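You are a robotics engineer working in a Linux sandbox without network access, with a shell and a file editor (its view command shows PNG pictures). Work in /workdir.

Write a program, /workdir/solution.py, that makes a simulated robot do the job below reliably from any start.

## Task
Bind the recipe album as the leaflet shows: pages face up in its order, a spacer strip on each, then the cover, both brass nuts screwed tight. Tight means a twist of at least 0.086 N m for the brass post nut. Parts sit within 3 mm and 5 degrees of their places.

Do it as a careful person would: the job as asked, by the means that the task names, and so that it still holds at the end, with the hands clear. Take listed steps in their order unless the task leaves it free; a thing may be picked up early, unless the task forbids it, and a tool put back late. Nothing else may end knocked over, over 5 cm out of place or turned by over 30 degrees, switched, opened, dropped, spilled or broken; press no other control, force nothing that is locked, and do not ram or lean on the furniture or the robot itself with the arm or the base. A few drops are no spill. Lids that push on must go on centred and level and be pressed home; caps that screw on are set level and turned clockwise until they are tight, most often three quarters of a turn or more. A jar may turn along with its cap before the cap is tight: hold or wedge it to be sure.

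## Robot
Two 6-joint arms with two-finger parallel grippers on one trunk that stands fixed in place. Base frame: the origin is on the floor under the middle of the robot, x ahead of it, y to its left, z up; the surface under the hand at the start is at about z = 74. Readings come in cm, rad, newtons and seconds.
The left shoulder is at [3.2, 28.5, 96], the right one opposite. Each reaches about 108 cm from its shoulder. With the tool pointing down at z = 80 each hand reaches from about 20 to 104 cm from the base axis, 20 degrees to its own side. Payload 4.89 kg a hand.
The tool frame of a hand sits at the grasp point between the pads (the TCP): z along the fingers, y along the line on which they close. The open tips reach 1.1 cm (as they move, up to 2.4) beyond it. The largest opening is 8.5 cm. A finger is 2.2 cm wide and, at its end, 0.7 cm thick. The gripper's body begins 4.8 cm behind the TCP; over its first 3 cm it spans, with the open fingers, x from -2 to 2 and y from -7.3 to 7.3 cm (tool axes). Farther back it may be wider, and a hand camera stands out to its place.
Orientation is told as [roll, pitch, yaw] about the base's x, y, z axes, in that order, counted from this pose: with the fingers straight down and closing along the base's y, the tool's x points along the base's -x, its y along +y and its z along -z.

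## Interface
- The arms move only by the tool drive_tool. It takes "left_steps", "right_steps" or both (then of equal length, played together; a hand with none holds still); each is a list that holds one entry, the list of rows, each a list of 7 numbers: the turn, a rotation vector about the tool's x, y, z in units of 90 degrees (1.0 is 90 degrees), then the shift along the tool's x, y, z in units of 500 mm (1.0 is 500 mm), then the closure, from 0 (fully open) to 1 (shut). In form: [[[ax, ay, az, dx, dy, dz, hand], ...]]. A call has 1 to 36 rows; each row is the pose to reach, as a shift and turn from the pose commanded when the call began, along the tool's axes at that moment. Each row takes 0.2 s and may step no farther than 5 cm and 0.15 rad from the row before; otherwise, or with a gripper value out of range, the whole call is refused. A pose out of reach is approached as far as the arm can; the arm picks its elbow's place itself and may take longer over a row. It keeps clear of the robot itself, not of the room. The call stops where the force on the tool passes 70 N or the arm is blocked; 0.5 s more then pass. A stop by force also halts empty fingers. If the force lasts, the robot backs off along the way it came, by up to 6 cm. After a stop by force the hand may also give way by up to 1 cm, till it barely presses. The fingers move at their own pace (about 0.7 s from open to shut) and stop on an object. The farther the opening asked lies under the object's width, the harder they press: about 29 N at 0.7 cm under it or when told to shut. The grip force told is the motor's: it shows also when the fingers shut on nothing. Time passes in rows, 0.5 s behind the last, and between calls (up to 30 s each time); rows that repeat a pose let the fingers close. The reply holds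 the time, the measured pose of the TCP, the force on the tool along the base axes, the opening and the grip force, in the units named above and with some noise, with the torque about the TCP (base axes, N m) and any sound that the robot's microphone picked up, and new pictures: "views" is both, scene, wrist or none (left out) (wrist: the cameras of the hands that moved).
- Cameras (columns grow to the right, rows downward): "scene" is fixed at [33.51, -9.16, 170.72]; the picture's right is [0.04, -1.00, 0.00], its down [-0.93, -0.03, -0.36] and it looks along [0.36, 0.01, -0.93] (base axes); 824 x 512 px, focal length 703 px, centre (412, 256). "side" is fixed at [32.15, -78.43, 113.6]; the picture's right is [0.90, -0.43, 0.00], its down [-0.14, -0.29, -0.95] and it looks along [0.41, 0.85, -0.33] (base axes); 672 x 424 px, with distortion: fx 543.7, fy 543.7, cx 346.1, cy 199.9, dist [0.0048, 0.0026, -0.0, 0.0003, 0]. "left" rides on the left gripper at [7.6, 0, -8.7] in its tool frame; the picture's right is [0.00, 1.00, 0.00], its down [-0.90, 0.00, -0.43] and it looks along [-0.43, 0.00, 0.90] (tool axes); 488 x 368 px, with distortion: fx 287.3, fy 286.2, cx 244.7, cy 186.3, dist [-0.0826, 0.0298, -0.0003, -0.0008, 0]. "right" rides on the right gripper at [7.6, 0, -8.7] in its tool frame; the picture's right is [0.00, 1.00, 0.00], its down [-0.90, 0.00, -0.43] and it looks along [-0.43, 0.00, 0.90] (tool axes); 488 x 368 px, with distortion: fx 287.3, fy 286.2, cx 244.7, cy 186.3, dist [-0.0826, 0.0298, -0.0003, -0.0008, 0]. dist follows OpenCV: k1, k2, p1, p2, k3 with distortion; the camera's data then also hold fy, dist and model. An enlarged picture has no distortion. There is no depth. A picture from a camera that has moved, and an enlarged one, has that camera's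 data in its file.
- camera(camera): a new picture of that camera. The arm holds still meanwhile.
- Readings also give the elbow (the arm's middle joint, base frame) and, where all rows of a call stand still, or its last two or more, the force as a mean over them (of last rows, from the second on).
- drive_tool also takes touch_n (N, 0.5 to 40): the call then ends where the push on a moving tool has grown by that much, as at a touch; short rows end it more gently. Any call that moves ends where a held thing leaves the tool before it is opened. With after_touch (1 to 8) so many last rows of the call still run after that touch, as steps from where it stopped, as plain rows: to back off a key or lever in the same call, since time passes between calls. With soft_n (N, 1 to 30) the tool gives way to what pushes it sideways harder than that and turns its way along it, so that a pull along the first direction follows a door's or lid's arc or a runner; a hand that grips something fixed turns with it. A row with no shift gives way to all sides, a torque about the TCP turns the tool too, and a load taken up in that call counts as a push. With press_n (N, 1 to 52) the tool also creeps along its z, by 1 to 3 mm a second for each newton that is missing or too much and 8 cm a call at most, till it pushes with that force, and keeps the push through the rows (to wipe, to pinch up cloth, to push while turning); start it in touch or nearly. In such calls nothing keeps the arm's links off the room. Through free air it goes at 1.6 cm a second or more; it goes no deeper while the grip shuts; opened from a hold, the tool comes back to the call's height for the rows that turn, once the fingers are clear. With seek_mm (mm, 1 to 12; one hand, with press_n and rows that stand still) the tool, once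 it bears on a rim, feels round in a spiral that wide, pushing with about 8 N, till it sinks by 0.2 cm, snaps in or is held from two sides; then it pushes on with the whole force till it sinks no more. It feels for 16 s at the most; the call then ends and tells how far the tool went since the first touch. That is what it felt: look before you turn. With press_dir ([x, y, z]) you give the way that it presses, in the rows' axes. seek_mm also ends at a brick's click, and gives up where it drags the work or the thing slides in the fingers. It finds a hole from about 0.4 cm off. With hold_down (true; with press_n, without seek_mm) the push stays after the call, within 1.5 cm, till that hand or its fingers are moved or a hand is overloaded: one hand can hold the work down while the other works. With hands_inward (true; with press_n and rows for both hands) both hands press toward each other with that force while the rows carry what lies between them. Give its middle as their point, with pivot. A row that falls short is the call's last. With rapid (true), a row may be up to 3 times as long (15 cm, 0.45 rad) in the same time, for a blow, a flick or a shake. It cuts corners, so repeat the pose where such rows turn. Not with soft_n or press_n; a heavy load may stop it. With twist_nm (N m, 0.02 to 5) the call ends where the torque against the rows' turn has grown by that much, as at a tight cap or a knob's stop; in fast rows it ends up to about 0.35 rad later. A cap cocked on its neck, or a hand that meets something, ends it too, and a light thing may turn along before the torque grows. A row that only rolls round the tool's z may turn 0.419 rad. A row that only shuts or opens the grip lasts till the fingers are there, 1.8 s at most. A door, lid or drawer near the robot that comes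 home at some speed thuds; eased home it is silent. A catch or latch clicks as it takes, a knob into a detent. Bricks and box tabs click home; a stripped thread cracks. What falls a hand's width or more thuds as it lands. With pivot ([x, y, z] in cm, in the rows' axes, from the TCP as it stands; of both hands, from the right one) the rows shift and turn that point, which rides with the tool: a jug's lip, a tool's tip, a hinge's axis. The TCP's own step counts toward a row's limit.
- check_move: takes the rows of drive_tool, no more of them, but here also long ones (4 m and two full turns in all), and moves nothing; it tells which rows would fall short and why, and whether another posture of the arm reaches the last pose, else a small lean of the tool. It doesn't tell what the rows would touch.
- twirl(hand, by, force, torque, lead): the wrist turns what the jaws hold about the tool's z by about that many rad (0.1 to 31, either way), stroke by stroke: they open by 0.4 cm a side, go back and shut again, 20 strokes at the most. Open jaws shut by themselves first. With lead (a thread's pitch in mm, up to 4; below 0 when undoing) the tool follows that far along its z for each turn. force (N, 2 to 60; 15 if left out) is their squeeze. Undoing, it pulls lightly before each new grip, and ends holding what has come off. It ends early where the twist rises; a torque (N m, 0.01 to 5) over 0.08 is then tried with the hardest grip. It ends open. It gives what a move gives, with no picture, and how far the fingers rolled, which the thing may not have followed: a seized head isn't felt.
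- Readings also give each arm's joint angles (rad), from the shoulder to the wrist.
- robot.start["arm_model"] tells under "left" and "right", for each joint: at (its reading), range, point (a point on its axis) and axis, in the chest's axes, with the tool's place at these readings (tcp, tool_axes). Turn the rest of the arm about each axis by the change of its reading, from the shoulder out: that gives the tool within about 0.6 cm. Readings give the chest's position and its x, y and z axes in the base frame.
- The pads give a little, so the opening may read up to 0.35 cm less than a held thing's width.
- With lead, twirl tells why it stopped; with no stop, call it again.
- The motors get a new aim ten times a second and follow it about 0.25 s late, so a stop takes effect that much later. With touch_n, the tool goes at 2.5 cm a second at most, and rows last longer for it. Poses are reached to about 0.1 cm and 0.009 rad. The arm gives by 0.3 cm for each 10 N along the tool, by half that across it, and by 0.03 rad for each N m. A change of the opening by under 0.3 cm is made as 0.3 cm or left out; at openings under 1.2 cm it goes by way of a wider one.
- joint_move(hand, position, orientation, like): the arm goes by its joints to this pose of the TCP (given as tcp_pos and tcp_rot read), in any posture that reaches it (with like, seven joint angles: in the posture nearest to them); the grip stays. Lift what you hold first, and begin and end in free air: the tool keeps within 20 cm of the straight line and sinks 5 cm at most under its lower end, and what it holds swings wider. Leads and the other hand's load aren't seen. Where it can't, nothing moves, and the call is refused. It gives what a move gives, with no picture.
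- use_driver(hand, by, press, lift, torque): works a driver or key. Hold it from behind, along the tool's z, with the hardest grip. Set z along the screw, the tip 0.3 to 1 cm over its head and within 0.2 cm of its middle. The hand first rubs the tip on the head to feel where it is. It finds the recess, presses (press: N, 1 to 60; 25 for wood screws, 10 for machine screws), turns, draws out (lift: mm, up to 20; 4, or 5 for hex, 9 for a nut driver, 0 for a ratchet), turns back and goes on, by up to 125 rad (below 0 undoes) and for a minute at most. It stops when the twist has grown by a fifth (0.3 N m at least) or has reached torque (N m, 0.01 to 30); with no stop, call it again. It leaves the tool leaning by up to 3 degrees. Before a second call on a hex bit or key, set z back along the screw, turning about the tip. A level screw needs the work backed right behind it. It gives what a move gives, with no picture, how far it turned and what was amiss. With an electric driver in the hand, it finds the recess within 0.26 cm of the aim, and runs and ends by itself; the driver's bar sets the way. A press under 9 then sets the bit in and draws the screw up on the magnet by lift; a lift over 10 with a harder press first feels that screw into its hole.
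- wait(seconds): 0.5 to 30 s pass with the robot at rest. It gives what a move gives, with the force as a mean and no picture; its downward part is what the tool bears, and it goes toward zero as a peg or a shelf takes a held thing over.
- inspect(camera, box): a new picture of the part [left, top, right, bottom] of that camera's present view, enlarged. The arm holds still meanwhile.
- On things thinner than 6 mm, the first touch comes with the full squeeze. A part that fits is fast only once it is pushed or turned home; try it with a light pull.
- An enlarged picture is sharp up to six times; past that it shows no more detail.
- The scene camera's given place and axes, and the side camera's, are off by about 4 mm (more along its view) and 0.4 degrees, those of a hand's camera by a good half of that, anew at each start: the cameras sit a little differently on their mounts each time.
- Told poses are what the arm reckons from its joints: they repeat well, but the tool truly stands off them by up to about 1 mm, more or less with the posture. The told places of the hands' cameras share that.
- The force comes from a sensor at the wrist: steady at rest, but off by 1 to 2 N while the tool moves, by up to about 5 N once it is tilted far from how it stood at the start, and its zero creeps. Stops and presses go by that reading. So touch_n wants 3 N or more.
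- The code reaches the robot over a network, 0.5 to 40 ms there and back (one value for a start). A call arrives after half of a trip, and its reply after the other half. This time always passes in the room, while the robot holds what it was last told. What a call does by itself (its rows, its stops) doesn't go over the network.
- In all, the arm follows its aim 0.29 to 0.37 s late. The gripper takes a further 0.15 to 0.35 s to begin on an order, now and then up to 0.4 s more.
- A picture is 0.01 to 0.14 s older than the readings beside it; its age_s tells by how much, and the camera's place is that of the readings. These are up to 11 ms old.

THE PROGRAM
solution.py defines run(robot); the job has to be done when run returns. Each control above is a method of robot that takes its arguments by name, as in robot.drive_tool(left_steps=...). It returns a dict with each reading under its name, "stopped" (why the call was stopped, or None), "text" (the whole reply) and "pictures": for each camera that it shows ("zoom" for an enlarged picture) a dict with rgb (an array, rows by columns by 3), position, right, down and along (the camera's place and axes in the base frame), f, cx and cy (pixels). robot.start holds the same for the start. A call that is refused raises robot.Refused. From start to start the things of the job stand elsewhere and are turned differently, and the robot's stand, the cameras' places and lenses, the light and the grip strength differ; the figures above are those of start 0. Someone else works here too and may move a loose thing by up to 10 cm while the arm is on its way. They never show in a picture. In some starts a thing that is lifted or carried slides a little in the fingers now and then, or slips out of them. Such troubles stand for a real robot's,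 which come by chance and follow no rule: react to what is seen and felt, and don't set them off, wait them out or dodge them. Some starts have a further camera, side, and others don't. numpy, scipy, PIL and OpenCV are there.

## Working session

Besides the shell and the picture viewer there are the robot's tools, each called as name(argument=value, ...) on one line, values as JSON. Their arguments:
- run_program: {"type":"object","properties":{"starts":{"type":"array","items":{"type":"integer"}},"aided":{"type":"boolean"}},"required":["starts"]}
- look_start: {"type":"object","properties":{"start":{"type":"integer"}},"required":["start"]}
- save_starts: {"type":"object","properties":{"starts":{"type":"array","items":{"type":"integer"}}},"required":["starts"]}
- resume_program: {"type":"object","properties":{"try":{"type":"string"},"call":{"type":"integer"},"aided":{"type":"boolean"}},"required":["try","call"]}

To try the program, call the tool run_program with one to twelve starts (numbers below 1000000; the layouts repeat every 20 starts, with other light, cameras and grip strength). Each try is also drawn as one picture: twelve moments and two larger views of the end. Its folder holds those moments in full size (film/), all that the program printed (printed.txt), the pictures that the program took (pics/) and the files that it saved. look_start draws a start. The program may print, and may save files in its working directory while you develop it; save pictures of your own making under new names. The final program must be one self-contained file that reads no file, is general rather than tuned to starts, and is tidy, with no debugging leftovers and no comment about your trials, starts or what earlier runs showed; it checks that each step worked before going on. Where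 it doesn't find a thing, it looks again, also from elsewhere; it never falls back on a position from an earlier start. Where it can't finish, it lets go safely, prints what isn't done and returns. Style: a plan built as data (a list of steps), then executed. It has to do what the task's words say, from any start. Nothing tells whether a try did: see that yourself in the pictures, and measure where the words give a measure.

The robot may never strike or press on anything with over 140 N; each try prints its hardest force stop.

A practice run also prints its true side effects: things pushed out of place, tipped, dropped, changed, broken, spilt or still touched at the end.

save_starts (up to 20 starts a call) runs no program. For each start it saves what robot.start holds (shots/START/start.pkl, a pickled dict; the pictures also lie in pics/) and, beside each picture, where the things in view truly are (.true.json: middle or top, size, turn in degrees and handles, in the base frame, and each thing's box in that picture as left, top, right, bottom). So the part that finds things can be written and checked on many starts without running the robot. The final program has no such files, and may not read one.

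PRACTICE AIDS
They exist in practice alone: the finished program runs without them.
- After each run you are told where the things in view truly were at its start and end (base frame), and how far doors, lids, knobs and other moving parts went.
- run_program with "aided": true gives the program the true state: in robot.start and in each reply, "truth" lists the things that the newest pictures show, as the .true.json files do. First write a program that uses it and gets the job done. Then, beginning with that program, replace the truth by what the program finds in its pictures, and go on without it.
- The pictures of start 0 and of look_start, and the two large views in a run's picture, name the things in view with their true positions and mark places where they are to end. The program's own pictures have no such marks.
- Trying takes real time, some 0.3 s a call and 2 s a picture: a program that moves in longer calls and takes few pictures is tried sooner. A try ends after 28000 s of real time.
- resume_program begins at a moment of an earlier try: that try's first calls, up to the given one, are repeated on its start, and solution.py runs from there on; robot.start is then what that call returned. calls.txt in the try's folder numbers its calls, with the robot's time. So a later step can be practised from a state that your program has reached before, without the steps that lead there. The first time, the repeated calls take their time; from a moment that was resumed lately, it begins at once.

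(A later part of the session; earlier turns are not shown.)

```bash
cd /workdir && cat src/d_job.py
```

```text
# ---------------------------------------------------------------- the job

TIP_HEIGHT = POSTS[0, 2]
CLEAR = 7.0                     # a TCP this high over the back cover passes over everything
LYING_SLACK = np.array([1.0, 1.0, 0.02, 0.002, 0.002, 0.1])
LOOSE_SLACK = np.array([1.0, 1.0, 1.0, 0.1, 0.05, 0.1])
HELD_SLACK = np.array([0.2, 0.7, 0.1, 0.05, 0.01, 0.03])


class Binder:
    """Knows where things are and carries out the steps of the plan."""

    def __init__(self, robot):
        self.robot = robot
        self.hands = {name: Hand(robot, name) for name in ("left", "right")}
        self.scene = Camera(robot, "scene")
        self.board = frame((65, 0, TABLE_Z + BOARD_THICK))
        self.cradle = None          # the album in the board's frame
        self.risers = []            # boxes round the sheets' places, in the board's frame
        self.album = self.leaflet = self.order = None
        self.stack = 0.0            # height of what has been laid on the back cover
        self.screwing = None        # the hand that has a nut on a post

    # Finding things

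    def lift_clear(self, hand):
        hand.rise(self.board[2, 3] + ALBUM_RISE + CLEAR)

    def overview(self):
        """Clear the view, take a picture of the whole table and find the board in it."""
        for hand in self.hands.values():
            self.lift_clear(hand)
            hand.park()
        view = self.scene.look()
        board = self.board
        for half, cell in (((45, 65), 0.5), ((22, 40), 0.2)):
            yaws = np.radians(np.arange(-10, 11)) * 10 * cell ** 2
            score, board = find_pattern(view, BOARD_PATTERN, board, half, yaws, cell)[0]
        if score < 0.3:
            raise Trouble("the board is not in view")
        self.board = board
        if self.cradle is not None:
            self.album = board @ self.cradle
        return view

    def loose_sheets(self, view, kind):
        """Rough poses of the sheets of a kind, the likeliest first."""
        strip = kind.holes == 0
        yaws = np.radians(np.arange(-90, 90 if strip else 270, 3))
        found = find_pattern(view, kind.pattern, raised(self.board, RISER + RELIEF), (27, 45),
                             yaws, 0.3, count=6 if strip else 2)
        return [pose for score, pose in found if score > max(kind.least_score, 0.7 * found[0][0])
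                and not self.on_leaflet(view, pose)][:4 if strip else 1]

    def on_leaflet(self, view, pose):
        up, across, _ = view.onto(self.leaflet, pose[:3, 3])
        return up > 2 and abs(across) < LEAFLET_SIZE[1] / 2 + 1

    def nearer_hand(self, *points):
        return min(self.hands.values(),
                   key=lambda hand: max(hand.stretch(tool_pose(point)) for point in points))

    def across(self, hand, sheet, point):
        """The tool's pose at a point of a sheet's frame, with the jaws closing across the sheet."""
        return sheet @ tool_pose(point, -hand.side * np.pi / 2)

    def find_album(self):
        view = self.overview()
        self.scene.balance(view, self.board)
        score, album = find_pattern(view, ALBUM_PATTERN, raised(self.board, ALBUM_RISE), (18, 36),
                                    np.radians(np.arange(-20, 21)), 0.2)[0]
        if score < 0.5:
            raise Trouble("the back cover is not in view")
        self.album, self.cradle = album, inverse(self.board) @ album

    def post_sightings(self, hand, pose, posts):
        """From this pose: an enlarged picture, the edges in it and the tip, for each post."""
        hand.move(pose, opening=WIDE_OPEN)
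        whole = hand.camera.look()
        tips = carried(self.album, POSTS)
        views = {post: hand.camera.enlarge(whole, tips[post], 1.3) for post in posts}
        return [(view, post_edges(view, tips[post]), POSTS[post]) for post, view in views.items()]

    def fit_album(self, camera, sightings, mount_slack):
        """Fit the album's pose and the camera's mount to sightings of the posts."""
        mount = camera.mount

        def misses(trial):
            camera.mount = mount @ nudge(trial[3:])
            album = self.album @ turned((*trial[:2], 0), trial[2])
            return np.concatenate([overhang(view, carried(album, POST_BODY + tip), *edges)
                                   for view, edges, tip in sightings])

        yaw_slack = 0.05 if len(sightings) > 1 else 1e-4
        slack = np.append([1.0, 1.0, yaw_slack], np.repeat([0.25, 0.005], 3) * mount_slack)
        change = best_fit(misses, best_fit(misses, np.zeros(9), slack, 0.3), slack, 0.05)
        if np.mean(np.abs(misses(change)) < 0.08) < 0.8:
            camera.mount = mount
            raise Trouble("the posts don't show clearly")
        self.album = self.album @ turned((*change[:2], 0), change[2])

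    def sight_posts(self, hand, x, posts=(0, 1)):
        """Measure the album from where this hand is going to stand when it threads a part on."""
        self.album = at_height(self.album, hand.album_z)
        hand.move(self.across(hand, self.album, (x, 0, CLEAR)), opening=WIDE_OPEN)
        pose = self.across(hand, self.album, (x, 0, TIP_HEIGHT + 2.2))
        self.fit_album(hand.camera, self.post_sightings(hand, pose, posts), 1e-4)
        self.lift_clear(hand)

    def feel_height(self, hand, x, y, free, expected):
        """Lower the shut fingers onto a spot of the album, from a height that is free there.

        All heights are over the back cover; returns that of the spot.
        """
        reach = finger_reach(0)
        start, end = (self.across(hand, self.album, (x, y, height + reach))
                      for height in (free, expected - 1))
        hand.rise(start[2, 3])
        hand.move(start)
        if not hand.feel(end):
            raise Trouble("the fingers did not meet the album")
        return hand.pose[2, 3] - reach - self.album[2, 3]

    def gauge(self, name):
        """Feel the back cover's height and learn from the posts how this hand's camera sits."""
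        hand = self.hands[name]
        overview = self.overview()
        rough = self.album
        hand.move(self.across(hand, rough, (0, 0, 13)), opening=WIDE_OPEN)
        view = hand.camera.look()
        hand.camera.balance(view, self.board)
        score, self.album = find_pattern(view, ALBUM_PATTERN, rough, (8, 13),
                                         np.radians(np.arange(-4, 4.1, 0.5)), 0.1)[0]
        if score < 0.5:
            raise Trouble("the back cover is not under the hand")
        sightings = self.post_sightings(hand, hand.aim, (0, 1))
        low = self.across(hand, self.album, (1, 0, TIP_HEIGHT + 2.4))
        for turn in (3.1, 0):
            pose = low @ turned((0, 0, 0), -hand.side * turn)
            sightings += self.post_sightings(hand, pose, (0, 1))
        hand.jaws(0)
        self.album = raised(self.album, self.feel_height(hand, 1, 0, 1.2, 0))
        hand.album_z = self.album[2, 3]
        self.fit_album(hand.camera, sightings, 1.0)
        shift = frame(self.album[:3, 3] - rough[:3, 3])
        self.scene.mount = inverse(overview.told) @ shift @ overview.pose
        self.board = shift @ self.board

    def read_leaflet(self):
        overview = self.overview()
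        hand = self.nearer_hand(self.board[:3, 3])
        hand.move(self.board @ tool_pose((-4, 0, 37), pitch=-0.75))
        view = hand.camera.look()
        self.leaflet = locate_leaflet(view, self.board)
        self.order = read_order(view, self.leaflet)
        self.risers = [(inverse(self.board) @ pose, (-kind.width / 2, -6, -2), (kind.width / 2, 6, -RELIEF))
                       for kind in KINDS.values() for pose in self.loose_sheets(overview, kind)]

    # Laying the sheets

    def lay(self, name):
        kind = KINDS[name]
        found = self.loose_sheets(self.overview(), kind)
        if not found:
            raise Trouble(f"no {kind.name} is in view")
        rough = min(found, key=lambda pose: gap(pose, self.album)[0])
        hand = self.nearer_hand(rough[:3, 3])
        self.sight_posts(hand, POSTS[0, 0] - kind.holes)
        held = self.take_sheet(hand, kind, rough)
        self.thread(hand, kind, held)
        self.check_layer(hand, kind)
        self.stack += kind.thick

    def seat(self, kind, height):
        """The pose of a sheet on the posts, with its underside this high over the back cover."""
        return self.album @ frame((POSTS[0, 0] - kind.holes, 0, height + kind.thick))

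    def landing(self, kind):
        """The height at which fingers that hold such a sheet come down on the stack."""
        return self.stack + (RELIEF if kind.holes == 0 else 0)

    def take_sheet(self, hand, kind, rough):
        """Grip a sheet by its long edges and lift it: its pose in the tool's frame."""
        hand.move(self.across(hand, rough, (0, 0, CLEAR + 0.5)))
        view = hand.camera.look()
        floor = hand.album_z - ALBUM_RISE
        fits = [fit_sheet(view, kind, at_height(rough, floor + rise + kind.thick), slack)
                for rise, slack in ((RISER, LYING_SLACK), (0, LYING_SLACK), (RISER, LOOSE_SLACK))]
        sheet = next((fit for fit in fits if fit is not None), None)
        if sheet is None:
            raise Trouble(f"the {kind.name} is not where it was")
        under = np.clip(SHOULDER - 0.15 - self.landing(kind), 0.05, 0.3)
        depth = min(kind.thick + under, max(sheet[2, 3] - floor - 0.03, kind.thick - 0.03))
        grasp = self.across(hand, sheet, (0, 0, finger_reach(kind.width) - depth))
        hand.move(raised(grasp, 1.5), opening=kind.width + 1.0)
        if hand.feel(grasp, step=0.4) and gap(hand.pose, grasp)[0] > 0.15:
            raise Trouble(f"the fingers met something on the way to the {kind.name}")
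        held = inverse(hand.pose) @ sheet
        hand.grip(kind.width)
        hand.rise(hand.album_z + TIP_HEIGHT + 0.6 + finger_reach(kind.width), step=1.5)
        return held

    def thread(self, hand, kind, held):
        """Lower the held sheet over the posts and let it go."""
        above = self.seat(kind, TIP_HEIGHT + 0.9)
        beside = above @ frame((2.0 + kind.width / 2 + kind.holes, 5 * hand.side, 0))
        hand.move(beside @ inverse(held))
        sheet = fit_sheet(hand.camera.look(), kind, hand.pose @ held, HELD_SLACK)
        if sheet is None or not hand.holds():
            raise Trouble(f"the {kind.name} has slipped")
        held = inverse(hand.pose) @ sheet
        hand.move(above @ inverse(held), step=2)

        def lower_to(height):
            target = self.seat(kind, height) @ inverse(held)
            return not hand.feel(target, step=0.15) or hand.pose[2, 3] < target[2, 3] + 0.1

        for radius in (PLAY, 2 * PLAY, 2 * PLAY, None):
            if lower_to(SHOULDER + 0.25):
                break
            if radius is None:
                raise Trouble(f"the {kind.name} did not go over the posts")
            hand.stir([radius], press=0.1)
        under = finger_reach(kind.width) - held[2, 3] - kind.thick
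        for _ in range(3):
            hand.stir([PLAY])
            if lower_to(self.landing(kind) + max(under, 0)):
                break
            hand.move(self.seat(kind, SHOULDER + 0.25) @ inverse(held), step=0.3)
        hand.release()

    def check_layer(self, hand, kind):
        """See that the sheet is on both posts, and rub it down where it hangs on a shoulder."""
        seat = self.seat(kind, self.stack)
        self.lift_clear(hand)
        hand.jaws(WIDE_OPEN)
        sheet = fit_sheet(hand.camera.look(), kind, seat, LOOSE_SLACK / 2, ends=())
        holes = np.array([(kind.holes, y, 0) for y in POSTS[:, 1]])
        if sheet is None or np.abs(carried(inverse(seat) @ sheet, holes) - holes)[:, 0].max() > 0.45:
            raise Trouble(f"the {kind.name} is not on the posts")
        hand.jaws(0)
        top = self.stack + kind.thick
        for _ in range(4):
            seated = True
            for y in (-3.2, 3.2):
                if self.feel_height(hand, POSTS[0, 0], y, SHOULDER + 0.8, top) > top + 0.09:
                    hand.stir([2 * PLAY, PLAY], press=0.1)
                    seated = False
            if seated:
                return
        raise Trouble(f"the {kind.name} does not go down")
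```

```bash
cd /workdir && cat src/e_nuts.py src/f_plan.py; cat dev/build.sh; ls dev; ls
```

```text
    # Screwing on the nuts

    def obstacles(self):
        """Boxes round everything that the gripper has to keep clear of."""
        half, (length, width) = np.array([*BOARD_HALF, 0]), LEAFLET_SIZE
        return [(self.board, -half - (0, 0, 5), half),
                (self.album, (-CRADLE_HALF[0], -CRADLE_HALF[1], -5), (*CRADLE_HALF, 0.5)),
                (self.album, (-2.8, -HALF_LENGTH, -5), (2.8, HALF_LENGTH, TIP_HEIGHT + 0.4)),
                (self.leaflet, (-5, -width / 2, -5), (length, width / 2, 0)),
                *((self.board @ pose, low, high) for pose, low, high in self.risers)]

    def floor_under(self, hand, point):
        on_board = np.all(np.abs(carried(inverse(self.board), point)[:2]) < np.add(BOARD_HALF, 0.4))
        return hand.album_z - ALBUM_RISE - (0 if on_board else BOARD_THICK)

    def loose_nuts(self, view):
        """Rough places of the nuts that aren't on a post."""
        found = find_pattern(view, NUT_PATTERN, raised(self.board, 0.2), (32, 45), [0], 0.15, 12)
        tops = raised(self.album, TIP_HEIGHT)
        return [pose[:3, 3] for score, pose in found
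                if score > 0.6 and not self.on_leaflet(view, pose)
                and np.linalg.norm((view.onto(tops, pose[:3, 3]) - POSTS)[:, :2], axis=1).min() > 1.3]

    def examine_nut(self, hand, near):
        """Look at a nut from two sides: its pose."""
        views = []
        for aside in (10, -2):
            hand.move(turned(near, yaw_of(self.board))
                      @ tool_pose((1, aside * hand.side, 12), pitch=-0.3, roll=-0.12 * hand.side),
                      opening=WIDE_OPEN)
            views.append(hand.camera.enlarge(hand.camera.look(), near, 3.0))
        nut = locate_nut(views, near)
        if nut is None:
            raise Trouble("the nut is not where it was")
        axis = nut[:3, 2]
        axis = unit(axis * UP if abs(axis[2]) > 0.97 else axis * (1, 1, abs(axis[2]) > 0.2))
        return along_axis((*nut[:2, 3], self.floor_under(hand, nut[:3, 3]) + nut_rest(axis)), axis)

    def plan_grasp(self, hand, nut, others, tilts):
        """The freest grasp of a nut within reach, as (pose, width); None if there is none."""
        axis, boxes = nut[:3, 2], self.obstacles()
        boxes += [(frame(other), -np.ones(3), np.ones(3)) for other in others]
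        closings = [(way, 2 * NUT_RADIUS) for way in rings([(1, 0)], 24) @ nut[:3, :3].T]
        closings += [(axis, 2 * NUT_HALF), (-axis, 2 * NUT_HALF)]
        options = []
        for (way, width), tilt, aside in itertools.product(closings, tilts, (0, -0.5, 0.5)):
            if abs(way[2]) > 0.15 or (aside and len(tilts) == 1):
                continue
            grasp = nut_grasp(nut, np.arctan2(-way[0], way[1]), tilt, aside)
            free = clearance(carried(grasp, gripper_points(width + 0.9)), boxes)
            if free > 0.1 and hand.stretch(grasp) < ARM_REACH:
                effort = 0.2 * abs(tilt) + 0.2 * abs(aside) + 0.05 * abs(yaw_of(grasp))
                options.append((min(free, 0.8) - effort, grasp, width))
        return max(options, key=lambda option: option[0])[1:] if options else None

    def take_nut(self, hand, nut, grasp, width):
        """Look at a nut once more from close by and grip it: its pose in the tool's frame."""
        back = frame((0, 0, -3.0))
        hand.move(at_height(grasp @ back, hand.album_z + CLEAR + 1), opening=width + 1.4)
        hand.move(grasp @ back, step=2)
        view = hand.camera.enlarge(hand.camera.look(), nut[:3, 3], 2.0)
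        seen = refit_nut(view, nut, (0.5, 0.5, 0.01))
        if seen is None:
            raise Trouble("the nut is not where it was")
        grasp = seen @ inverse(nut) @ grasp
        hand.move(grasp @ frame((0, 0, -1.6)), opening=width + 0.9)
        if hand.feel(grasp, step=0.3) and gap(hand.pose, grasp)[0] > 0.25:
            raise Trouble("the fingers met something on the way to the nut")
        held = inverse(hand.pose) @ seen
        hand.grip(width)
        return held

    def set_down(self, hand, held, spot):
        """Lower the held nut onto a spot, as the tool is turned now, and let it go."""
        nut = hand.aim @ held
        there = frame(spot + UP * nut_rest(nut[:3, 2]) - nut[:3, 3]) @ hand.aim
        hand.move(at_height(there, hand.aim[2, 3]))
        hand.move(raised(there, 0.8), step=2)
        hand.feel(there, step=0.15)
        hand.release()
        hand.move(hand.aim @ frame((0, 0, -2.5)), step=1)

    def free_spot(self, others):
        """A place on the bare table before the board at which a nut can be turned over."""
        before = carried(self.board, (-BOARD_HALF[0] - 9, 0, -BOARD_THICK))
        spots = [np.array([before[0], y, before[2]]) for y in (0, 10, -10)]
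        return max(spots, key=lambda s: min([8] + [np.linalg.norm(s - other) for other in others]))

    def tip_over(self, hand, nut):
        """Turn a nut that lies free by a quarter, from its top to its side or on to its hole."""
        top, place = nut[:3, 2], nut[:3, 3] - UP * nut_rest(nut[:3, 2])
        sideways = hand.side * np.pi / 2
        if top[2] < -0.7:
            grasp = nut_grasp(nut, sideways, 0, -0.5)
        else:
            grasp = nut_grasp(nut, np.arctan2(-top[1], -top[0]), -0.17, -0.5)
        held = self.take_nut(hand, nut, grasp, 2 * NUT_RADIUS)
        hand.rise(hand.aim[2, 3] + 2)
        for tilt in (0, 1.2):
            hand.move(tool_pose(hand.aim[:3, 3], sideways, tilt))
        self.set_down(hand, held, place)

    def ready_nut(self, tip):
        """Get a nut standing on its hole where a hand can take it to this post."""
        for _ in range(8):
            found = self.loose_nuts(self.overview())
            if not found:
                raise Trouble("no loose nut is in view")
            near, *others = sorted(found, key=lambda point: point[0])
            hand = self.nearer_hand(near, tip)
            nut = self.examine_nut(hand, near)
            if nut[2, 2] > 0.99 and hand.stretch(tool_pose(tip)) < ARM_REACH:
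                plan = self.plan_grasp(hand, nut, others, [0])
                if plan is not None:
                    return hand, nut, plan
            spot = self.free_spot(others)
            if np.linalg.norm(near - spot) < 5 and nut[2, 2] < 0.7:
                self.tip_over(hand, nut)
                continue
            plan = self.plan_grasp(hand, nut, others, np.radians(np.arange(-30, 41, 10)))
            if plan is None:
                raise Trouble("the nut lies where the fingers can't get at it")
            held = self.take_nut(hand, nut, *plan)
            self.lift_clear(hand)
            self.set_down(hand, held, spot)
        raise Trouble("the nut does not come to stand on its hole")

    def start_nut(self, post):
        """Put a nut on the tip of a post."""
        hand, nut, plan = self.ready_nut(carried(self.album, POSTS[post]))
        self.sight_posts(hand, POSTS[0, 0], range(post, len(POSTS)))
        held = self.take_nut(hand, nut, *plan)
        tip = carried(self.album, POSTS[post])
        hand.rise(tip[2] + 0.9 + NUT_HALF + held[2, 3], step=1.5)
        hand.move(frame((*tip[:2], hand.aim[2, 3]), hand.aim[:3, :3]))
        hand.wind_back()
        expected = hand.pose @ held
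        view = hand.camera.enlarge(hand.camera.look(), expected[:3, 3], 1.5)
        seen = refit_nut(view, expected, (0.3, 0.3, 0.01))
        if seen is None or gap(seen, expected)[0] > 0.15:
            raise Trouble("the nut has slipped")
        hand.feel(raised(hand.aim, -1.7), step=0.1)
        if tip[2] - (hand.pose @ held)[2, 3] + NUT_HALF < NUT_LEAD_IN - 0.15:
            raise Trouble("the nut did not go onto the post")
        self.screwing = hand

    def run_down(self, post):
        """Spin the nut down its post, stroke by stroke, till it bears on the cover."""
        hand = self.screwing
        for _ in range(10):
            stroke = WRIST_ROLL - hand.read("joint angles")[6]
            if hand.roll(stroke, PITCH * stroke / (2 * np.pi), twist_nm=0.07):
                return
            hand.jaws(2 * NUT_RADIUS + 0.8)
            hand.wind_back()
            hand.jaws(2 * NUT_RADIUS - 0.8)
        raise Trouble("the nut turns without getting tight")

    def tighten(self, post):
        hand = self.screwing
        hand.reply = self.robot.twirl(hand=hand.name, by=3, force=15, torque=TIGHT_NM,
                                      lead=10 * PITCH)
        hand.aim, hand.opening, hand.taken_at = hand.pose, hand.read("opening"), None
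        if "rose to the torque" not in (hand.reply["stopped"] or ""):
            raise Trouble("the nut is not tight yet")

    def check_album(self):
        if self.loose_nuts(self.overview()):
            raise Trouble("a nut still lies loose")

    def let_go(self):
        """Put back what a hand still holds, and open the hands."""
        for hand in self.hands.values():
            if hand.holds():
                if gap(hand.aim, hand.taken_at)[0] > 0.5:
                    self.lift_clear(hand)
                    hand.travel(at_height(hand.taken_at, hand.aim[2, 3]), 4.0)
                    hand.feel(hand.taken_at, step=0.4)
            if hand.taken_at is not None:
                hand.release()


def nut_rest(axis):
    """How high the middle of a nut with this axis lies over what it rests on."""
    return NUT_HALF * abs(axis[2]) + NUT_RADIUS * np.hypot(axis[0], axis[1])


def nut_grasp(nut, yaw, tilt, aside):
    """The tool's pose with a nut between the ends of its pads, aside cm off their middle."""
    corner = max((aside - x) * np.sin(tilt) for x in (-FINGER_HALF, FINGER_HALF))
    beyond = min((nut_rest(nut[:3, 2]) - 0.17 - corner) / np.cos(tilt), 0.4)
    return tool_pose(nut[:3, 3], yaw, tilt) @ frame((-aside, 0, beyond - finger_reach(0)))
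# ---------------------------------------------------------------- the plan

Step = namedtuple("Step", "aim action arguments", defaults=[()])
ATTEMPTS = 5

PREPARATION = [
    Step("find the album", Binder.find_album),
    Step("gauge the left hand", Binder.gauge, ["left"]),
    Step("gauge the right hand", Binder.gauge, ["right"]),
    Step("read the leaflet", Binder.read_leaflet),
]


def binding_plan(order):
    plan = []
    for colour in order:
        plan += [Step(f"lay the {colour} page", Binder.lay, [colour]),
                 Step(f"lay a strip on the {colour} page", Binder.lay, ["strip"])]
    plan.append(Step("lay the cover", Binder.lay, ["cover"]))
    for post, name in enumerate(("right", "left")):
        plan += [Step(f"put a nut on the {name} post", Binder.start_nut, [post]),
                 Step(f"screw the {name} nut down", Binder.run_down, [post]),
                 Step(f"tighten the {name} nut", Binder.tighten, [post])]
    return plan + [Step("check the album with the hands clear", Binder.check_album)]


def execute(binder, plan):
    """Carry out the steps in their order; returns those that aren't done."""
    for index, step in enumerate(plan):
        for _ in range(ATTEMPTS):
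            try:
                step.action(binder, *step.arguments)
                break
            except (Trouble, binder.robot.Refused) as trouble:
                print(f"Trying to {step.aim}: {trouble}.")
                binder.let_go()
        else:
            return plan[index:]
    return []


def run(robot):
    binder = Binder(robot)
    undone = execute(binder, PREPARATION)
    if undone:
        undone = undone + [Step("bind the album", None)]
    else:
        undone = execute(binder, binding_plan(binder.order))
    if undone:
        print("Not done: " + "; ".join(step.aim for step in undone) + ".")
    else:
        print("The album is bound: " + ", ".join(binder.order) + ", the cover, both nuts tight.")
#!/bin/bash
# usage: build.sh [extra files...]   (no arguments: the clean program)
cd /workdir
python3 - "$@" <<'P'
import sys
r=lambda n: open(f'src/{n}.py').read().strip('\n')
s='\n\n\n'.join([r('a_head'),r('b_vision'),r('c_hand'),r('d_job')+'\n\n'+r('e_nuts'),r('f_plan')])+'\n'
open('dev/clean.py','w').write(s)
for f in sys.argv[1:]: s+='\n'+open(f'dev/{f}.py').read()
open('solution.py','w').write(s); compile(s,'s','exec'); print(len(open('dev/clean.py').read().split('\n')),'lines')
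P
a1.png
a2.png
build.sh
clean.py
col.py
common.py
e1.py
e2.py
e3.py
e4.py
e5.py
e6.py
lg.sh
lib0.py
m0.png
m12.png
m16.png
m4.png
m8.png
mont.py
only_nuts.py
only_sheets.py
rec.py
rect.py
replay.py
s2.py
sheet.py
summ.py
t1.py
t2.py
t3.py
t4.py
t5.py
two.py
v1.py
v2.py
v3.py
v4.py
x1.py
dev
pics
runs
shots
solution.py
src
start0
```

```bash
cd /workdir && cat src/b_vision.py
```

```text
# ---------------------------------------------------------------- seeing


class Camera:
    """What is learnt about one camera: how it sits on its mount and how it shows grey."""

    def __init__(self, robot, name):
        self.robot, self.name = robot, name
        self.mount = np.eye(4)
        self.grey = np.array([0.0, 0.0, 4.5])

    def look(self):
        return View(self.robot.camera(camera=self.name)["pictures"][self.name], self)

    def enlarge(self, view, point, radius):
        """An enlarged picture round a point; view is a whole picture from the same place."""
        size = np.array(view.rgb.shape[1::-1])
        half = size * np.clip(radius * view.scale(point) / size[1], 1 / 12, 0.5)
        middle = np.clip(view.pixels(point), half, size - half)
        box = [int(round(v)) for v in (*(middle - half), *(middle + half))]
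        return View(self.robot.inspect(camera=self.name, box=box)["pictures"]["zoom"], self)

    def balance(self, view, board):
        """Take the grey from the free lanes of the board."""
        lanes = [(x, y, 0) for x in np.arange(-12, 13) for y in np.arange(-14, 15)
                 if x > 5 or abs(y) > 9]
        tones = view.tones(view.colours(carried(board, lanes)))
        tones = tones[tones[:, 2] > -1.0]
        if len(tones) < 20:
            raise Trouble("the board is not in view")
        self.grey = self.grey + np.median(tones, axis=0)


class View:
    """One picture and the way in which it maps the room."""

    def __init__(self, picture, camera):
        self.camera = camera
        self.rgb = np.asarray(picture["rgb"], np.float32)
        axes = np.column_stack([picture[key] for key in ("right", "down", "along")])
        self.told = frame(picture["position"], axes)
        self.focal = np.array([picture["f"], picture.get("fy", picture["f"])])
        self.centre = np.array([picture["cx"], picture["cy"]])
        self.distortion = picture.get("dist", np.zeros(5))

    @property
    def pose(self):
        return self.told @ self.camera.mount

    @property
    def eye(self):
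        return self.pose[:3, 3]

    def scale(self, point):
        """Pixels for each cm at a point."""
        return self.focal[0] / carried(inverse(self.pose), point)[2]

    def pixels(self, points):
        seen = carried(inverse(self.pose), points)
        depth = np.maximum(seen[..., 2], 0.1)
        x, y = seen[..., 0] / depth, seen[..., 1] / depth
        k1, k2, p1, p2, k3 = self.distortion
        r = np.minimum(x * x + y * y, 1.5)
        bulge = 1 + r * (k1 + r * (k2 + r * k3))
        bent = [x * bulge + 2 * p1 * x * y + p2 * (r + 2 * x * x),
                y * bulge + 2 * p2 * x * y + p1 * (r + 2 * y * y)]
        return np.stack(bent, axis=-1) * self.focal + self.centre

    def ray(self, pixel):
        """The line of sight through a pixel of an enlarged picture."""
        return self.pose[:3, :3] @ unit(np.append((pixel - self.centre) / self.focal, 1))

    def onto(self, plane, points):
        """Where the lines of sight through points meet a frame's xy plane, in that frame."""
        eye, points = carried(inverse(plane), self.eye), carried(inverse(plane), points)
        return eye + (points - eye) * eye[2] / (eye[2] - points[..., 2:])

    def sample(self, pixels):
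        """Colours at pixels; black outside the picture."""
        grid = np.clip(pixels, -9, 9999).astype(np.float32).reshape(len(pixels), -1, 2)
        return cv2.remap(self.rgb, grid, None, cv2.INTER_LINEAR).reshape(*pixels.shape[:-1], 3)

    def colours(self, points):
        return self.sample(self.pixels(points))

    def tones(self, colours):
        red, green, blue = np.moveaxis(np.log(colours + 10.0), -1, 0)
        return np.stack([red - green, blue - green, green], axis=-1) - self.camera.grey


def yellowness(tones):
    """Near 0 for grey, red and brown, 0.25 for wood, 0.5 for brass."""
    red, blue = np.exp(tones[..., 0]), np.exp(tones[..., 1])
    return (np.minimum(red, 1) - blue) / np.maximum(red, 1)


def likeness(tones, colour, as_seen=None):
    """How well tones fit a named colour, from 0 to 1; as_seen is its tone in this picture."""
    if colour == "dark":
        return np.clip((np.percentile(tones[..., 2], 75) - tones[..., 2] - 0.15) / 0.35, 0, 1)
    if colour == "brass":
        return np.clip((yellowness(tones) - 0.27) / 0.15, 0, 1)
    usual, spread = COLOURS[colour]
    off = (tones - (usual if as_seen is None else as_seen)) / spread
    return np.exp(-0.5 * np.sum(off ** 2, axis=-1))


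def find_pattern(view, pattern, window, half, yaws, cell, count=1):
    """The best places for a pattern in the window's xy plane, as (score, pose) pairs."""
    xs, ys = (np.arange(-h, h + cell / 2, cell) for h in half)
    grid = np.stack(np.meshgrid(xs, ys, [0.0], indexing="ij"), axis=-1)[:, :, 0]
    tones = view.tones(view.colours(carried(window, grid)))
    pattern = [entry for entry in pattern if entry[1]]
    maps = {colour: likeness(tones, colour).astype(np.float32) for colour, _, _ in pattern}
    corner = np.abs([box for _, _, box in pattern]).max(axis=0)
    steps = int(np.hypot(corner[:2].max(), corner[2:].max()) / cell) + 1
    dx, dy = np.mgrid[-steps:steps + 1, -steps:steps + 1].astype(np.float32) * cell

    def inside(values, low, high):
        return np.clip(np.minimum(values - low, high - values) / cell + 0.5, 0, 1)

    best, best_yaw = np.full(grid.shape[:2], -9.0), np.zeros(grid.shape[:2])
    for yaw in yaws:
        x, y = dx * np.cos(yaw) + dy * np.sin(yaw), dy * np.cos(yaw) - dx * np.sin(yaw)
        kernels = dict.fromkeys(maps, 0.0)
        for colour, weight, (x0, x1, y0, y1) in pattern:
            box = inside(x, x0, x1) * inside(y, y0, y1)
            kernels[colour] = kernels[colour] + weight * box / box.sum()
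        score = sum(cv2.filter2D(maps[c], -1, kernels[c], borderType=cv2.BORDER_REPLICATE)
                    for c in maps)
        best_yaw[score > best] = yaw
        best = np.maximum(best, score)

    found = []
    for _ in range(count):
        peak = np.unravel_index(np.argmax(best), best.shape)
        place = turned(grid[peak], best_yaw[peak])
        found.append((best[peak], window @ place))
        off = np.abs(carried(inverse(place), grid))
        best[(off[..., 0] < corner[:2].max()) & (off[..., 1] < corner[2:].max())] = -9
    return found


def sheet_outline(kind, pose, eye):
    """Points round a sheet's coloured face and their outward directions, in its frame."""
    low, high = kind.face
    sides = [((x, y, 0), (way, 0, 0)) for x, way in ((low, -1), (high, 1))
             for y in np.linspace(-6.7, 6.7, 12)]
    ends = [((x, way * HALF_LENGTH, 0), (0, way, 0)) for way in (-1, 1)
            for x in np.linspace(low + 0.45, high - 0.45, 4)]
    points, outward = np.array(sides + ends, float).transpose(1, 0, 2)
    flank_shows = np.sum((carried(inverse(pose), eye) - points) * outward, axis=1) > 0
    printed = (outward[:, 0] > 0) & (high < kind.width / 2)
    points[flank_shows & ~printed, 2] = -kind.thick / 2
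    return points, outward


def sheet_edges(view, kind, pose, points, outward, span):
    """Look across each outline point for the edge: its offset, and whether there is one."""
    offsets = np.linspace(-span, span, 81 if span > 0.3 else 21)
    lengthwise = np.linspace(-0.2, 0.2, 5)[:, None] * np.cross(UP, outward)[:, None, None]
    probes = points[:, None, None] + offsets[:, None, None] * outward[:, None, None] + lengthwise
    colours = view.colours(carried(pose, probes))
    in_picture = colours.any(axis=(2, 3))
    colours = colours.mean(axis=2)
    face = np.median(view.tones(view.colours(carried(pose, points - 0.7 * outward))), axis=0)
    own = np.minimum(2 * likeness(view.tones(colours), kind.colour, face), 1)
    between = (offsets[1:] + offsets[:-1]) / 2
    if span > 0.3:
        width = int(0.25 / (offsets[1] - offsets[0]))
        kernel = np.concatenate([np.arange(1, width + 1), -np.arange(width, 0, -1)])[None]
        drop = cv2.filter2D(own, -1, 2 * kernel / np.abs(kernel).sum(),
                            borderType=cv2.BORDER_REPLICATE)[:, 1:]
        best = np.argmax(drop - 0.15 * np.abs(between) / span, axis=1)
        rows = np.arange(len(points))
        beyond = in_picture[rows, np.minimum(best + width, len(between))]
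        return between[best], (drop[rows, best] > 0.3) & beyond
    contrast = colours[:, :3].mean(axis=1) - colours[:, -3:].mean(axis=1)
    fall = np.maximum(np.einsum("psc,pc->ps", -np.diff(colours, axis=1), contrast), 1e-6) ** 3
    clear = (own[:, :3].mean(axis=1) - own[:, -3:].mean(axis=1) > 0.25) & in_picture[:, -1]
    return fall @ between / fall.sum(axis=1), clear


def soften(misses):
    """Residuals for least squares in which outliers count little."""
    return misses / (1 + (misses / 2) ** 2) ** 0.4


def best_fit(misses, start, slack, noise):
    """The parameters that make the misses small and themselves stay within about slack."""
    return least_squares(lambda trial: np.append(soften(misses(trial) / noise), trial / slack),
                         start, x_scale=slack, max_nfev=20).x


def fit_sheet(view, kind, guess, slack, ends=(-1, 1)):
    """Fit a sheet's pose to its edges; None where too little of them or of these ends is seen.

    slack is how far each of its six freedoms may be off. A seventh is the number of pixels
    by which a bright thing looks larger than it is.
    """
    def misses(trial):
        pixels = view.pixels(carried(guess @ nudge(trial[:6]), points))
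        return (np.sum((pixels - edges) * across, axis=1) + trial[6])[clear] / scale

    change, scale = np.zeros(7), view.scale(guess[:3, 3])
    for span in (1.2, 0.5, 0.2, 0.16):
        pose = guess @ nudge(change[:6])
        points, outward = sheet_outline(kind, pose, view.eye)
        offsets, clear = sheet_edges(view, kind, pose, points, outward, span)
        edges, beside = (view.pixels(carried(pose, points + offsets[:, None] * outward + aside))
                         for aside in (0, 0.1 * np.cross(outward, UP)))
        across = unit(square_to(beside - edges))
        change = best_fit(misses, change, np.append(slack, 0.3), span / 6)
    good = outward[clear][np.abs(misses(change)) < 0.08]
    if len(good) < len(points) / 2 or any(np.sum(good[:, 1] == end) < 2 for end in ends):
        return None
    return guess @ nudge(change[:6])


def brass_blob(view, point, radius):
    """Outline pixels of the brass spot of about that radius which lies nearest to a point."""
    size = radius * view.scale(point)
    mask = yellowness(view.tones(cv2.GaussianBlur(view.rgb, (0, 0), 1.5))) > 0.38
    disc = cv2.getStructuringElement(cv2.MORPH_ELLIPSE, (int(size / 4) | 1,) * 2)
    mask = cv2.morphologyEx(mask.astype(np.uint8), cv2.MORPH_CLOSE, disc)
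    mask = cv2.morphologyEx(mask, cv2.MORPH_OPEN, disc)
    hulls = [cv2.convexHull(c) for c in
             cv2.findContours(mask, cv2.RETR_EXTERNAL, cv2.CHAIN_APPROX_SIMPLE)[0]]
    hulls = [h[:, 0].astype(float) for h in hulls
             if 0.45 < cv2.contourArea(h) / (np.pi * size ** 2) < 2.0]
    return min(hulls, key=lambda h: np.linalg.norm(h.mean(axis=0) - view.pixels(point)),
               default=None)


def silhouette(view, body, count=40):
    """Evenly spaced pixels round a convex body, with their outward directions."""
    hull = cv2.convexHull(view.pixels(body).astype(np.float32))[:, 0]
    loop = np.vstack([hull, hull[:1]])
    run = np.append(0, np.cumsum(np.linalg.norm(np.diff(loop, axis=0), axis=1)))
    marks = (np.arange(count) + 0.5) * run[-1] / count
    pixels = np.column_stack([np.interp(marks, run, loop[:, i]) for i in (0, 1)])
    tangents = unit(np.diff(loop, axis=0)[np.searchsorted(run, marks) - 1])
    outward = square_to(tangents)
    return pixels, outward * np.sign(np.sum(outward * (pixels - hull.mean(axis=0))))


def brass_edges(view, pixels, outward, span):
    """Where the brass ends near these silhouette pixels: edge pixels and their directions."""
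    offsets = np.arange(-int(span) - 2, int(span) + 3.0)
    lengthwise = np.arange(-2, 3)[:, None] * square_to(outward)[:, None, None]
    probes = pixels[:, None, None] + offsets[:, None, None] * outward[:, None, None] + lengthwise
    yellow = yellowness(view.tones(view.sample(probes).mean(axis=2)))
    fall = cv2.GaussianBlur(yellow[:, :-4] - yellow[:, 4:], (5, 1), 1.0)
    clear = fall.max(axis=1) > 0.06
    edges = pixels + offsets[2:-2][fall.argmax(axis=1), None] * outward
    return edges[clear], outward[clear]


def overhang(view, body, edges, outward):
    """How far a body's silhouette stands out over the edges that were seen, in cm."""
    reach = (view.pixels(body) @ outward.T).max(axis=0) - np.sum(edges * outward, axis=1)
    return reach / view.scale(body[0])


def post_edges(view, tip):
    """The edges round the top of the post whose tip is expected near this point."""
    body, scale = POST_BODY + tip, view.scale(tip)
    pixels, outward = silhouette(view, body)
    upward = unit(view.pixels(tip) - view.pixels(tip - UP))
    free = outward @ upward > -0.2
    yellow = yellowness(view.tones(cv2.GaussianBlur(view.rgb, (0, 0), 0.03 * scale)))
    yellow = np.clip(yellow, 0.2, 0.5).astype(np.float32)
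    shifts = np.mgrid[-30:31, -30:31].reshape(2, -1).T * 0.025 * scale

    def level(offset):
        probes = shifts[:, None] + (pixels + offset * scale * outward)[free]
        return cv2.remap(yellow, probes.astype(np.float32), None, cv2.INTER_LINEAR,
                         borderMode=cv2.BORDER_REPLICATE).mean(axis=1)

    score = level(-0.06) - level(0.06)
    if score.max() < 0.06:
        raise Trouble("a post is not where it should be")
    return brass_edges(view, pixels[free] + shifts[score.argmax()], outward[free], 0.06 * scale)


def fit_nut(views, guess, slack):
    """Fit a nut's pose to its silhouettes: the share of them that fits, and the pose.

    slack is how far it may be off along and about the base's axes.
    """
    def moved(change):
        return frame(guess[:3, 3]) @ nudge(change) @ frame(rotation=guess[:3, :3])

    def misses(trial):
        body = carried(moved(trial), NUT_BODY)
        return np.concatenate([overhang(v, body, *e) for v, e in zip(views, edges)])

    change = np.zeros(6)
    for span in (0.35, 0.15, 0.08):
        body = carried(moved(change), NUT_BODY)
        edges = [brass_edges(v, *silhouette(v, body), span * v.scale(body[0])) for v in views]
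        change = best_fit(misses, change, slack, span / 6)
    return np.exp(-(misses(change) / 0.04) ** 2).sum() / (40 * len(views)), moved(change)


def refit_nut(view, nut, slack):
    """A nut's pose, shifted to fit one more picture; None if it doesn't fit."""
    share, nut = fit_nut([view], nut, np.append(slack, [1e-3] * 3))
    return nut if share > 0.4 else None


def shows_hole(view, nut):
    """Whether the face of a nut that its z points out of has the threaded hole."""
    middle, rim = (view.tones(view.colours(carried(nut, rings([(r, NUT_HALF) for r in radii]))))
                   for radii in ((0.06, 0.12, 0.18), (0.4, 0.5, 0.6)))
    return np.abs(middle - np.median(rim, axis=0))[:, 2].mean() > 0.15


def locate_nut(views, near):
    """The pose of a nut from enlarged pictures taken from two sides; None if there is none."""
    blobs = [brass_blob(view, near, NUT_RADIUS) for view in views]
    if any(blob is None for blob in blobs):
        return None
    rays = [v.ray((b.min(axis=0) + b.max(axis=0)) / 2) for v, b in zip(views, blobs)]
    across = [np.eye(3) - np.outer(ray, ray) for ray in rays]
    centre = np.linalg.solve(sum(across), sum(a @ v.eye for a, v in zip(across, views)))
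    axes = [UP, *rings([(0.5, 0.87)], 6), *rings([(1, 0)], 12)[:6]]
    share, nut = max((fit_nut(views, along_axis(centre, axis), np.full(6, 0.5)) for axis in axes),
                     key=lambda fit: fit[0])
    if share < 0.45:
        return None
    over = turned((0, 0, 0), roll=np.pi)
    view, face = max(itertools.product(views, (nut, nut @ over)),
                     key=lambda pair: unit(pair[0].eye - centre) @ pair[1][:3, 2])
    return face @ over if shows_hole(view, face) else face




def locate_leaflet(view, board):
    """The leaflet's pose: from the middle of its foot, x up its slope, z out of its face."""
    table = raised(board, -BOARD_THICK)
    leaflet = table @ turned((BOARD_HALF[0] + 3, 0, 0), pitch=-LEAFLET_LEAN)
    for half, cell in (((45, 50), 0.4), ((34, 34), 0.2)):
        score, seen = find_pattern(view, LEAFLET_PATTERN, leaflet, half,
                                   np.radians(np.arange(-12, 12.1, 1)) * cell / 0.4, cell)[0]
        left, right = view.onto(table, carried(seen, [(0, 15, 0), (0, -15, 0)]))
        yaw = np.arctan2(right[0] - left[0], left[1] - right[1])
        leaflet = table @ turned((left + right) / 2, yaw, -LEAFLET_LEAN)
    if score < 0.6:
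        raise Trouble("the leaflet is not in view")
    return leaflet


def read_order(view, leaflet):
    """The colours of the pages in the order in which the leaflet's steps add them."""
    panel = np.mgrid[-3:3:0.15, -6:6:0.15, 0:1].transpose(1, 2, 3, 0)[:, :, 0]
    tones = [view.tones(view.colours(carried(leaflet, panel + (x, y, 0))))
             for x, y in LEAFLET_PAGES]
    shares = [{c: np.mean(likeness(t, c) > 0.3) for c in PAGE_COLOURS} for t in tones]
    order = max(itertools.permutations(PAGE_COLOURS),
                key=lambda colours: np.prod([s[c] for s, c in zip(shares, colours)]))
    if min(s[c] for s, c in zip(shares, order)) < 0.03:
        raise Trouble("the leaflet's pages can't be made out")
    return order
```

```bash
cd /workdir && cat dev/rec.py dev/x1.py dev/only_nuts.py dev/only_sheets.py dev/two.py dev/lg.sh dev/replay.py dev/common.py; ls runs
```

```text
# ======== development recorder
import pickle, time, sys, traceback, copy
np.set_printoptions(precision=2, suppress=True, linewidth=200)
LOG = []
def note(*a):
    LOG.append(' '.join(str(x) for x in a))
def P(pose):
    return 'None' if pose is None else f"{pose[:3,3]} r{np.degrees(Rotation.from_matrix(pose[:3,:3]).as_rotvec()).round(1)}"
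class Rec:
    def __init__(s, robot):
        s.r = robot; s.Refused = robot.Refused; s.start = robot.start; s.calls = [('start', {}, s.slim(robot.start))]; s.t0 = time.time(); s.clock = 0
    def slim(s, rep):
        d = dict(rep); d['pictures'] = {c: dict({k: v for k, v in p.items() if k != 'rgb'}, png=cv2.imencode('.png', p['rgb'], [cv2.IMWRITE_PNG_COMPRESSION, 1])[1].tobytes() if KEEP else None, key=int(np.asarray(p['rgb'], np.int64).sum())) for c, p in rep.get('pictures', {}).items()}
        return d
    def __getattr__(s, name):
        def call(**kw):
            who = [f.name for f in traceback.extract_stack()[:-1] if f.name not in ('<genexpr>', 'w', 'drive', 'travel', '<dictcomp>', '<listcomp>')][-2:]
            try: rep = getattr(s.r, name)(**kw)
            except s.Refused as e:
                note('  REFUSED', name, who, e); s.calls.append((name, kw, str(e))); raise
            s.calls.append((name, kw, s.slim(rep))); s.clock = rep.get('clock', s.clock)
            h = kw.get('hand') or next((k[:-6] for k in kw if k.endswith('_steps')), None)
            if h and h + '_tcp_pos' in rep:
                note(f"  #{len(s.calls)-1} {rep['clock']} {h[0]} {'.'.join(who)} p{rep[h+'_tcp_pos']} r{rep[h+'_tcp_rot']} F{rep[h+'_contact_force']} T{rep[h+'_wrist_torque']} op {rep[h+'_opening']}", ('STOP ' + rep['stopped'][:150]) if rep['stopped'] else '')
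            elif name in ('camera', 'inspect'): note(f"  #{len(s.calls)-1} {name} {kw['camera']} {who[0]}")
            return rep
        return call
KEEP = False
def wrap(owner, name, show):
    f = owner[name] if isinstance(owner, dict) else getattr(owner, name)
    def w(*a, **k):
        r = f(*a, **k)
        try: note('    >', name, show(r, *a))
        except Exception as e: note('    >', name, 'show failed', e)
        return r
    if isinstance(owner, dict): owner[name] = w
    else: setattr(owner, name, w)
G = globals()
wrap(G, 'fit_sheet', lambda r, v, k, g, s: f"{k.name} zs{s[2]} {P(r)} guess {P(g)}")
wrap(G, 'locate_nut', lambda r, v, n: 'None' if r is None else f"{r[:3,3]} axis {r[:3,2]} near {n}")
wrap(G, 'refit_nut', lambda r, v, n, s: f"{None if r is None else r[:3,3]} guess {n[:3,3]} share {fit_nut([v], n, np.append(s, [1e-3] * 3))[0]:.2f}")
wrap(G, 'locate_leaflet', lambda r, *a: P(r))
wrap(Binder, 'fit_album', lambda r, b, c, *a: f"{P(b.album)} mount {P(c.mount)}")
wrap(Binder, 'feel_height', lambda r, b, h, x, y, f, e: f"y {y} felt {r:.2f} expected {e:.2f}")
wrap(Binder, 'overview', lambda r, b: P(b.board))
wrap(Binder, 'loose_nuts', lambda r, *a: np.array(r).round(1).tolist())
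wrap(Binder, 'plan_grasp', lambda r, *a: 'None' if r is None else f"{r[0][:3,3]} ypr {np.degrees(tool_angles(r[0])).round()} w {r[1]}")
_execute = execute
STATES = {}
def state_of(b):
    d = {k: copy.deepcopy(v) for k, v in vars(b).items() if k not in ('robot', 'hands', 'scene', 'screwing')}
    cam = lambda c: (c.mount.copy(), c.grey.copy())
    return dict(b=d, scene=cam(b.scene), hands={n: (cam(h.camera), h.album_z) for n, h in b.hands.items()})
def execute(binder, plan):
    def logged(step):
        def action(b, *a):
            n = len(b.robot.calls) - 1
            note(f"== {step.aim} after call {n} clock {b.robot.clock} real {time.time()-b.robot.t0:.0f}"); STATES[n] = (step.aim, state_of(b))
            try: return step.action(b, *a)
            except Trouble as e: note('!! TROUBLE', e); raise
        return step._replace(action=action)
    return _execute(binder, [logged(s) for s in dev_plan(plan)])
def dev_plan(plan): return plan
_run = run
def dev_run(robot): _run(robot)
def run(robot):
    rec = Rec(robot)
    try: dev_run(rec)
    except Exception: note(traceback.format_exc()); print(traceback.format_exc()[-200:])
    finally:
        print('clock', rec.clock, 'real', round(time.time() - rec.t0), 'calls', len(rec.calls))
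        if 'REPLAY' not in G:
            open('log.txt', 'w').write('\n'.join(LOG)); pickle.dump(dict(calls=rec.calls, states=STATES), open('rec.pkl', 'wb'))
def dev_run(robot):
    h=Hand(robot,'right'); h.opening=0.8
    base=at_height(h.aim,82.5)
    def tr():
        r=robot.camera(camera='right'); note([(t['centre'],t['tilt']) for t in r['truth'] if 'back' in t['name'] or ('nut' in t['name'] and t['centre'][2]>77)])
    for d in [(0,0),(-.1,0),(0,.1),(0,-.1),(.1,0),(.2,0),(0,-.2)]:
        note('d',d)
        p=frame((*d,0))@base
        h.move(p); h.feel(raised(p,-1.2),step=0.1)
        if h.pose[2,3]>82.0:
            h.stir([0.1],press=0.1); h.feel(raised(p,-1.2),step=0.1)
        h.move(p,step=0.2); tr()
ATTEMPTS = 2
def quick(b, post):
    h = b.screwing; h.roll(5.0, 0.06); h.release()
def dev_plan(plan): return [s._replace(action=quick) if 'screw' in s.aim else s for s in plan if 'lay' not in s.aim and 'tighten' not in s.aim]
ATTEMPTS = 2
def dev_plan(plan): return [s for s in plan if 'nut' not in s.aim and 'check' not in s.aim]
ATTEMPTS = 2
def dev_plan(plan): return [s for s in plan if 'nut' not in s.aim and 'check' not in s.aim][:4]
#!/bin/bash
# lg.sh RUN FROMPATTERN [lines]
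sed -n "/$2/,\$p" /workdir/runs/$1/log.txt | grep -v ' camera \| inspect \|park' | sed 's/ T\[[^]]*\]//; s/stopped in //; s/(\(left\|right\) hand): the force on the tool changed.*/touch/; s/, /,/g' | cut -c1-170 | head -${3:-40}
import sys,pickle,glob,json,time; sys.path.insert(0,'dev')
exec(open('dev/clean.py').read())
from sheet import sheet
np.set_printoptions(precision=2,suppress=True,linewidth=160)
class Run:
    def __init__(s,name):
        s.dir=glob.glob(f'runs/{name}*')[0] if not glob.glob(f'runs/{name}') else f'runs/{name}'
        d=pickle.load(open(s.dir+'/rec.pkl','rb')); s.calls,s.states=d['calls'],d['states']
        s.files=[f for f in sorted(glob.glob(s.dir+'/pics/*.png'),key=lambda f:int(f.split('/')[-1].split('_')[0])) if not f.split('/')[-1].startswith('000')]
        s.idx={}; k=0
        for i,(n,kw,r) in enumerate(s.calls):
            if n in('camera','inspect') and not isinstance(r,str): s.idx[i]=k; k+=1
    def pic(s,i):
        (c,p),=s.calls[i][2]['pictures'].items(); p=dict(p); p['rgb']=cv2.imread(s.files[s.idx[i]])[:,:,::-1].copy()
        assert int(p['rgb'].astype(np.int64).sum())==p['key']; return p
    def state(s,i): return s.states[max(k for k in s.states if k<=i)][1]
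    def view(s,i,at=None):
        name=s.calls[i][1]['camera']; cam=Camera(None,name)
        if s.states:
            st=s.state(at or i)
            if name!='side': cam.mount,cam.grey=st['scene'] if name=='scene' else st['hands'][name][0]
        return View(s.pic(i),cam)
    def truth(s,i,n=''): return [(t['name'],t['centre'],t['yaw'],t['tilt'],t['foot_top_z']) for t in s.calls[i][2].get('truth',[]) if n in t['name']]
def draw(v,kind,pose,k=2,span=0.16):
    im=cv2.resize(v.rgb.astype(np.uint8),None,fx=k,fy=k,interpolation=cv2.INTER_CUBIC)
    if pose is None: return im
    pts,out=sheet_outline(kind,pose,v.eye); off,cl=sheet_edges(v,kind,pose,pts,out,span)
    for p,c in zip(v.pixels(carried(pose,pts+off[:,None]*out)),cl): cv2.circle(im,tuple(((p+.5)*k-.5).round().astype(int).tolist()),2,(0,255,0) if c else (255,0,255),-1)
    for y in (-5,5):
        for p in v.pixels(carried(pose,rings([(0.3,0)],16)+(kind.holes,y,0))): cv2.circle(im,tuple(((p+.5)*k-.5).round().astype(int).tolist()),0,(0,255,255),-1)
    return im
import sys,pickle,json,time; sys.path.insert(0,'dev')
exec(open('src/a_head.py').read()+open('src/b_vision.py').read())
from sheet import sheet
np.set_printoptions(precision=2,suppress=True,linewidth=160)
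def truth(s):
    th={}
    for c in ['scene','left','right','side']:
        for x in json.load(open(f'shots/{s%20}/pics/000_{c}.true.json'))['things']: th[(x['name'],tuple(x['centre']))]=x
    return list(th.values())
def get(T,n): return [t for t in T if n in t['name']]
def L(s,n,r='007'): return pickle.load(open(f'runs/{r}_start{s}/{n}.pkl','rb'))
002_start4
003_start4
004_start1
005_start1
006_start1
007_start0
007_start15
007_start18
007_start19
007_start2
007_start5
009_start0
010_start0
011_start0
013_start19
013_start2
014_start2
```

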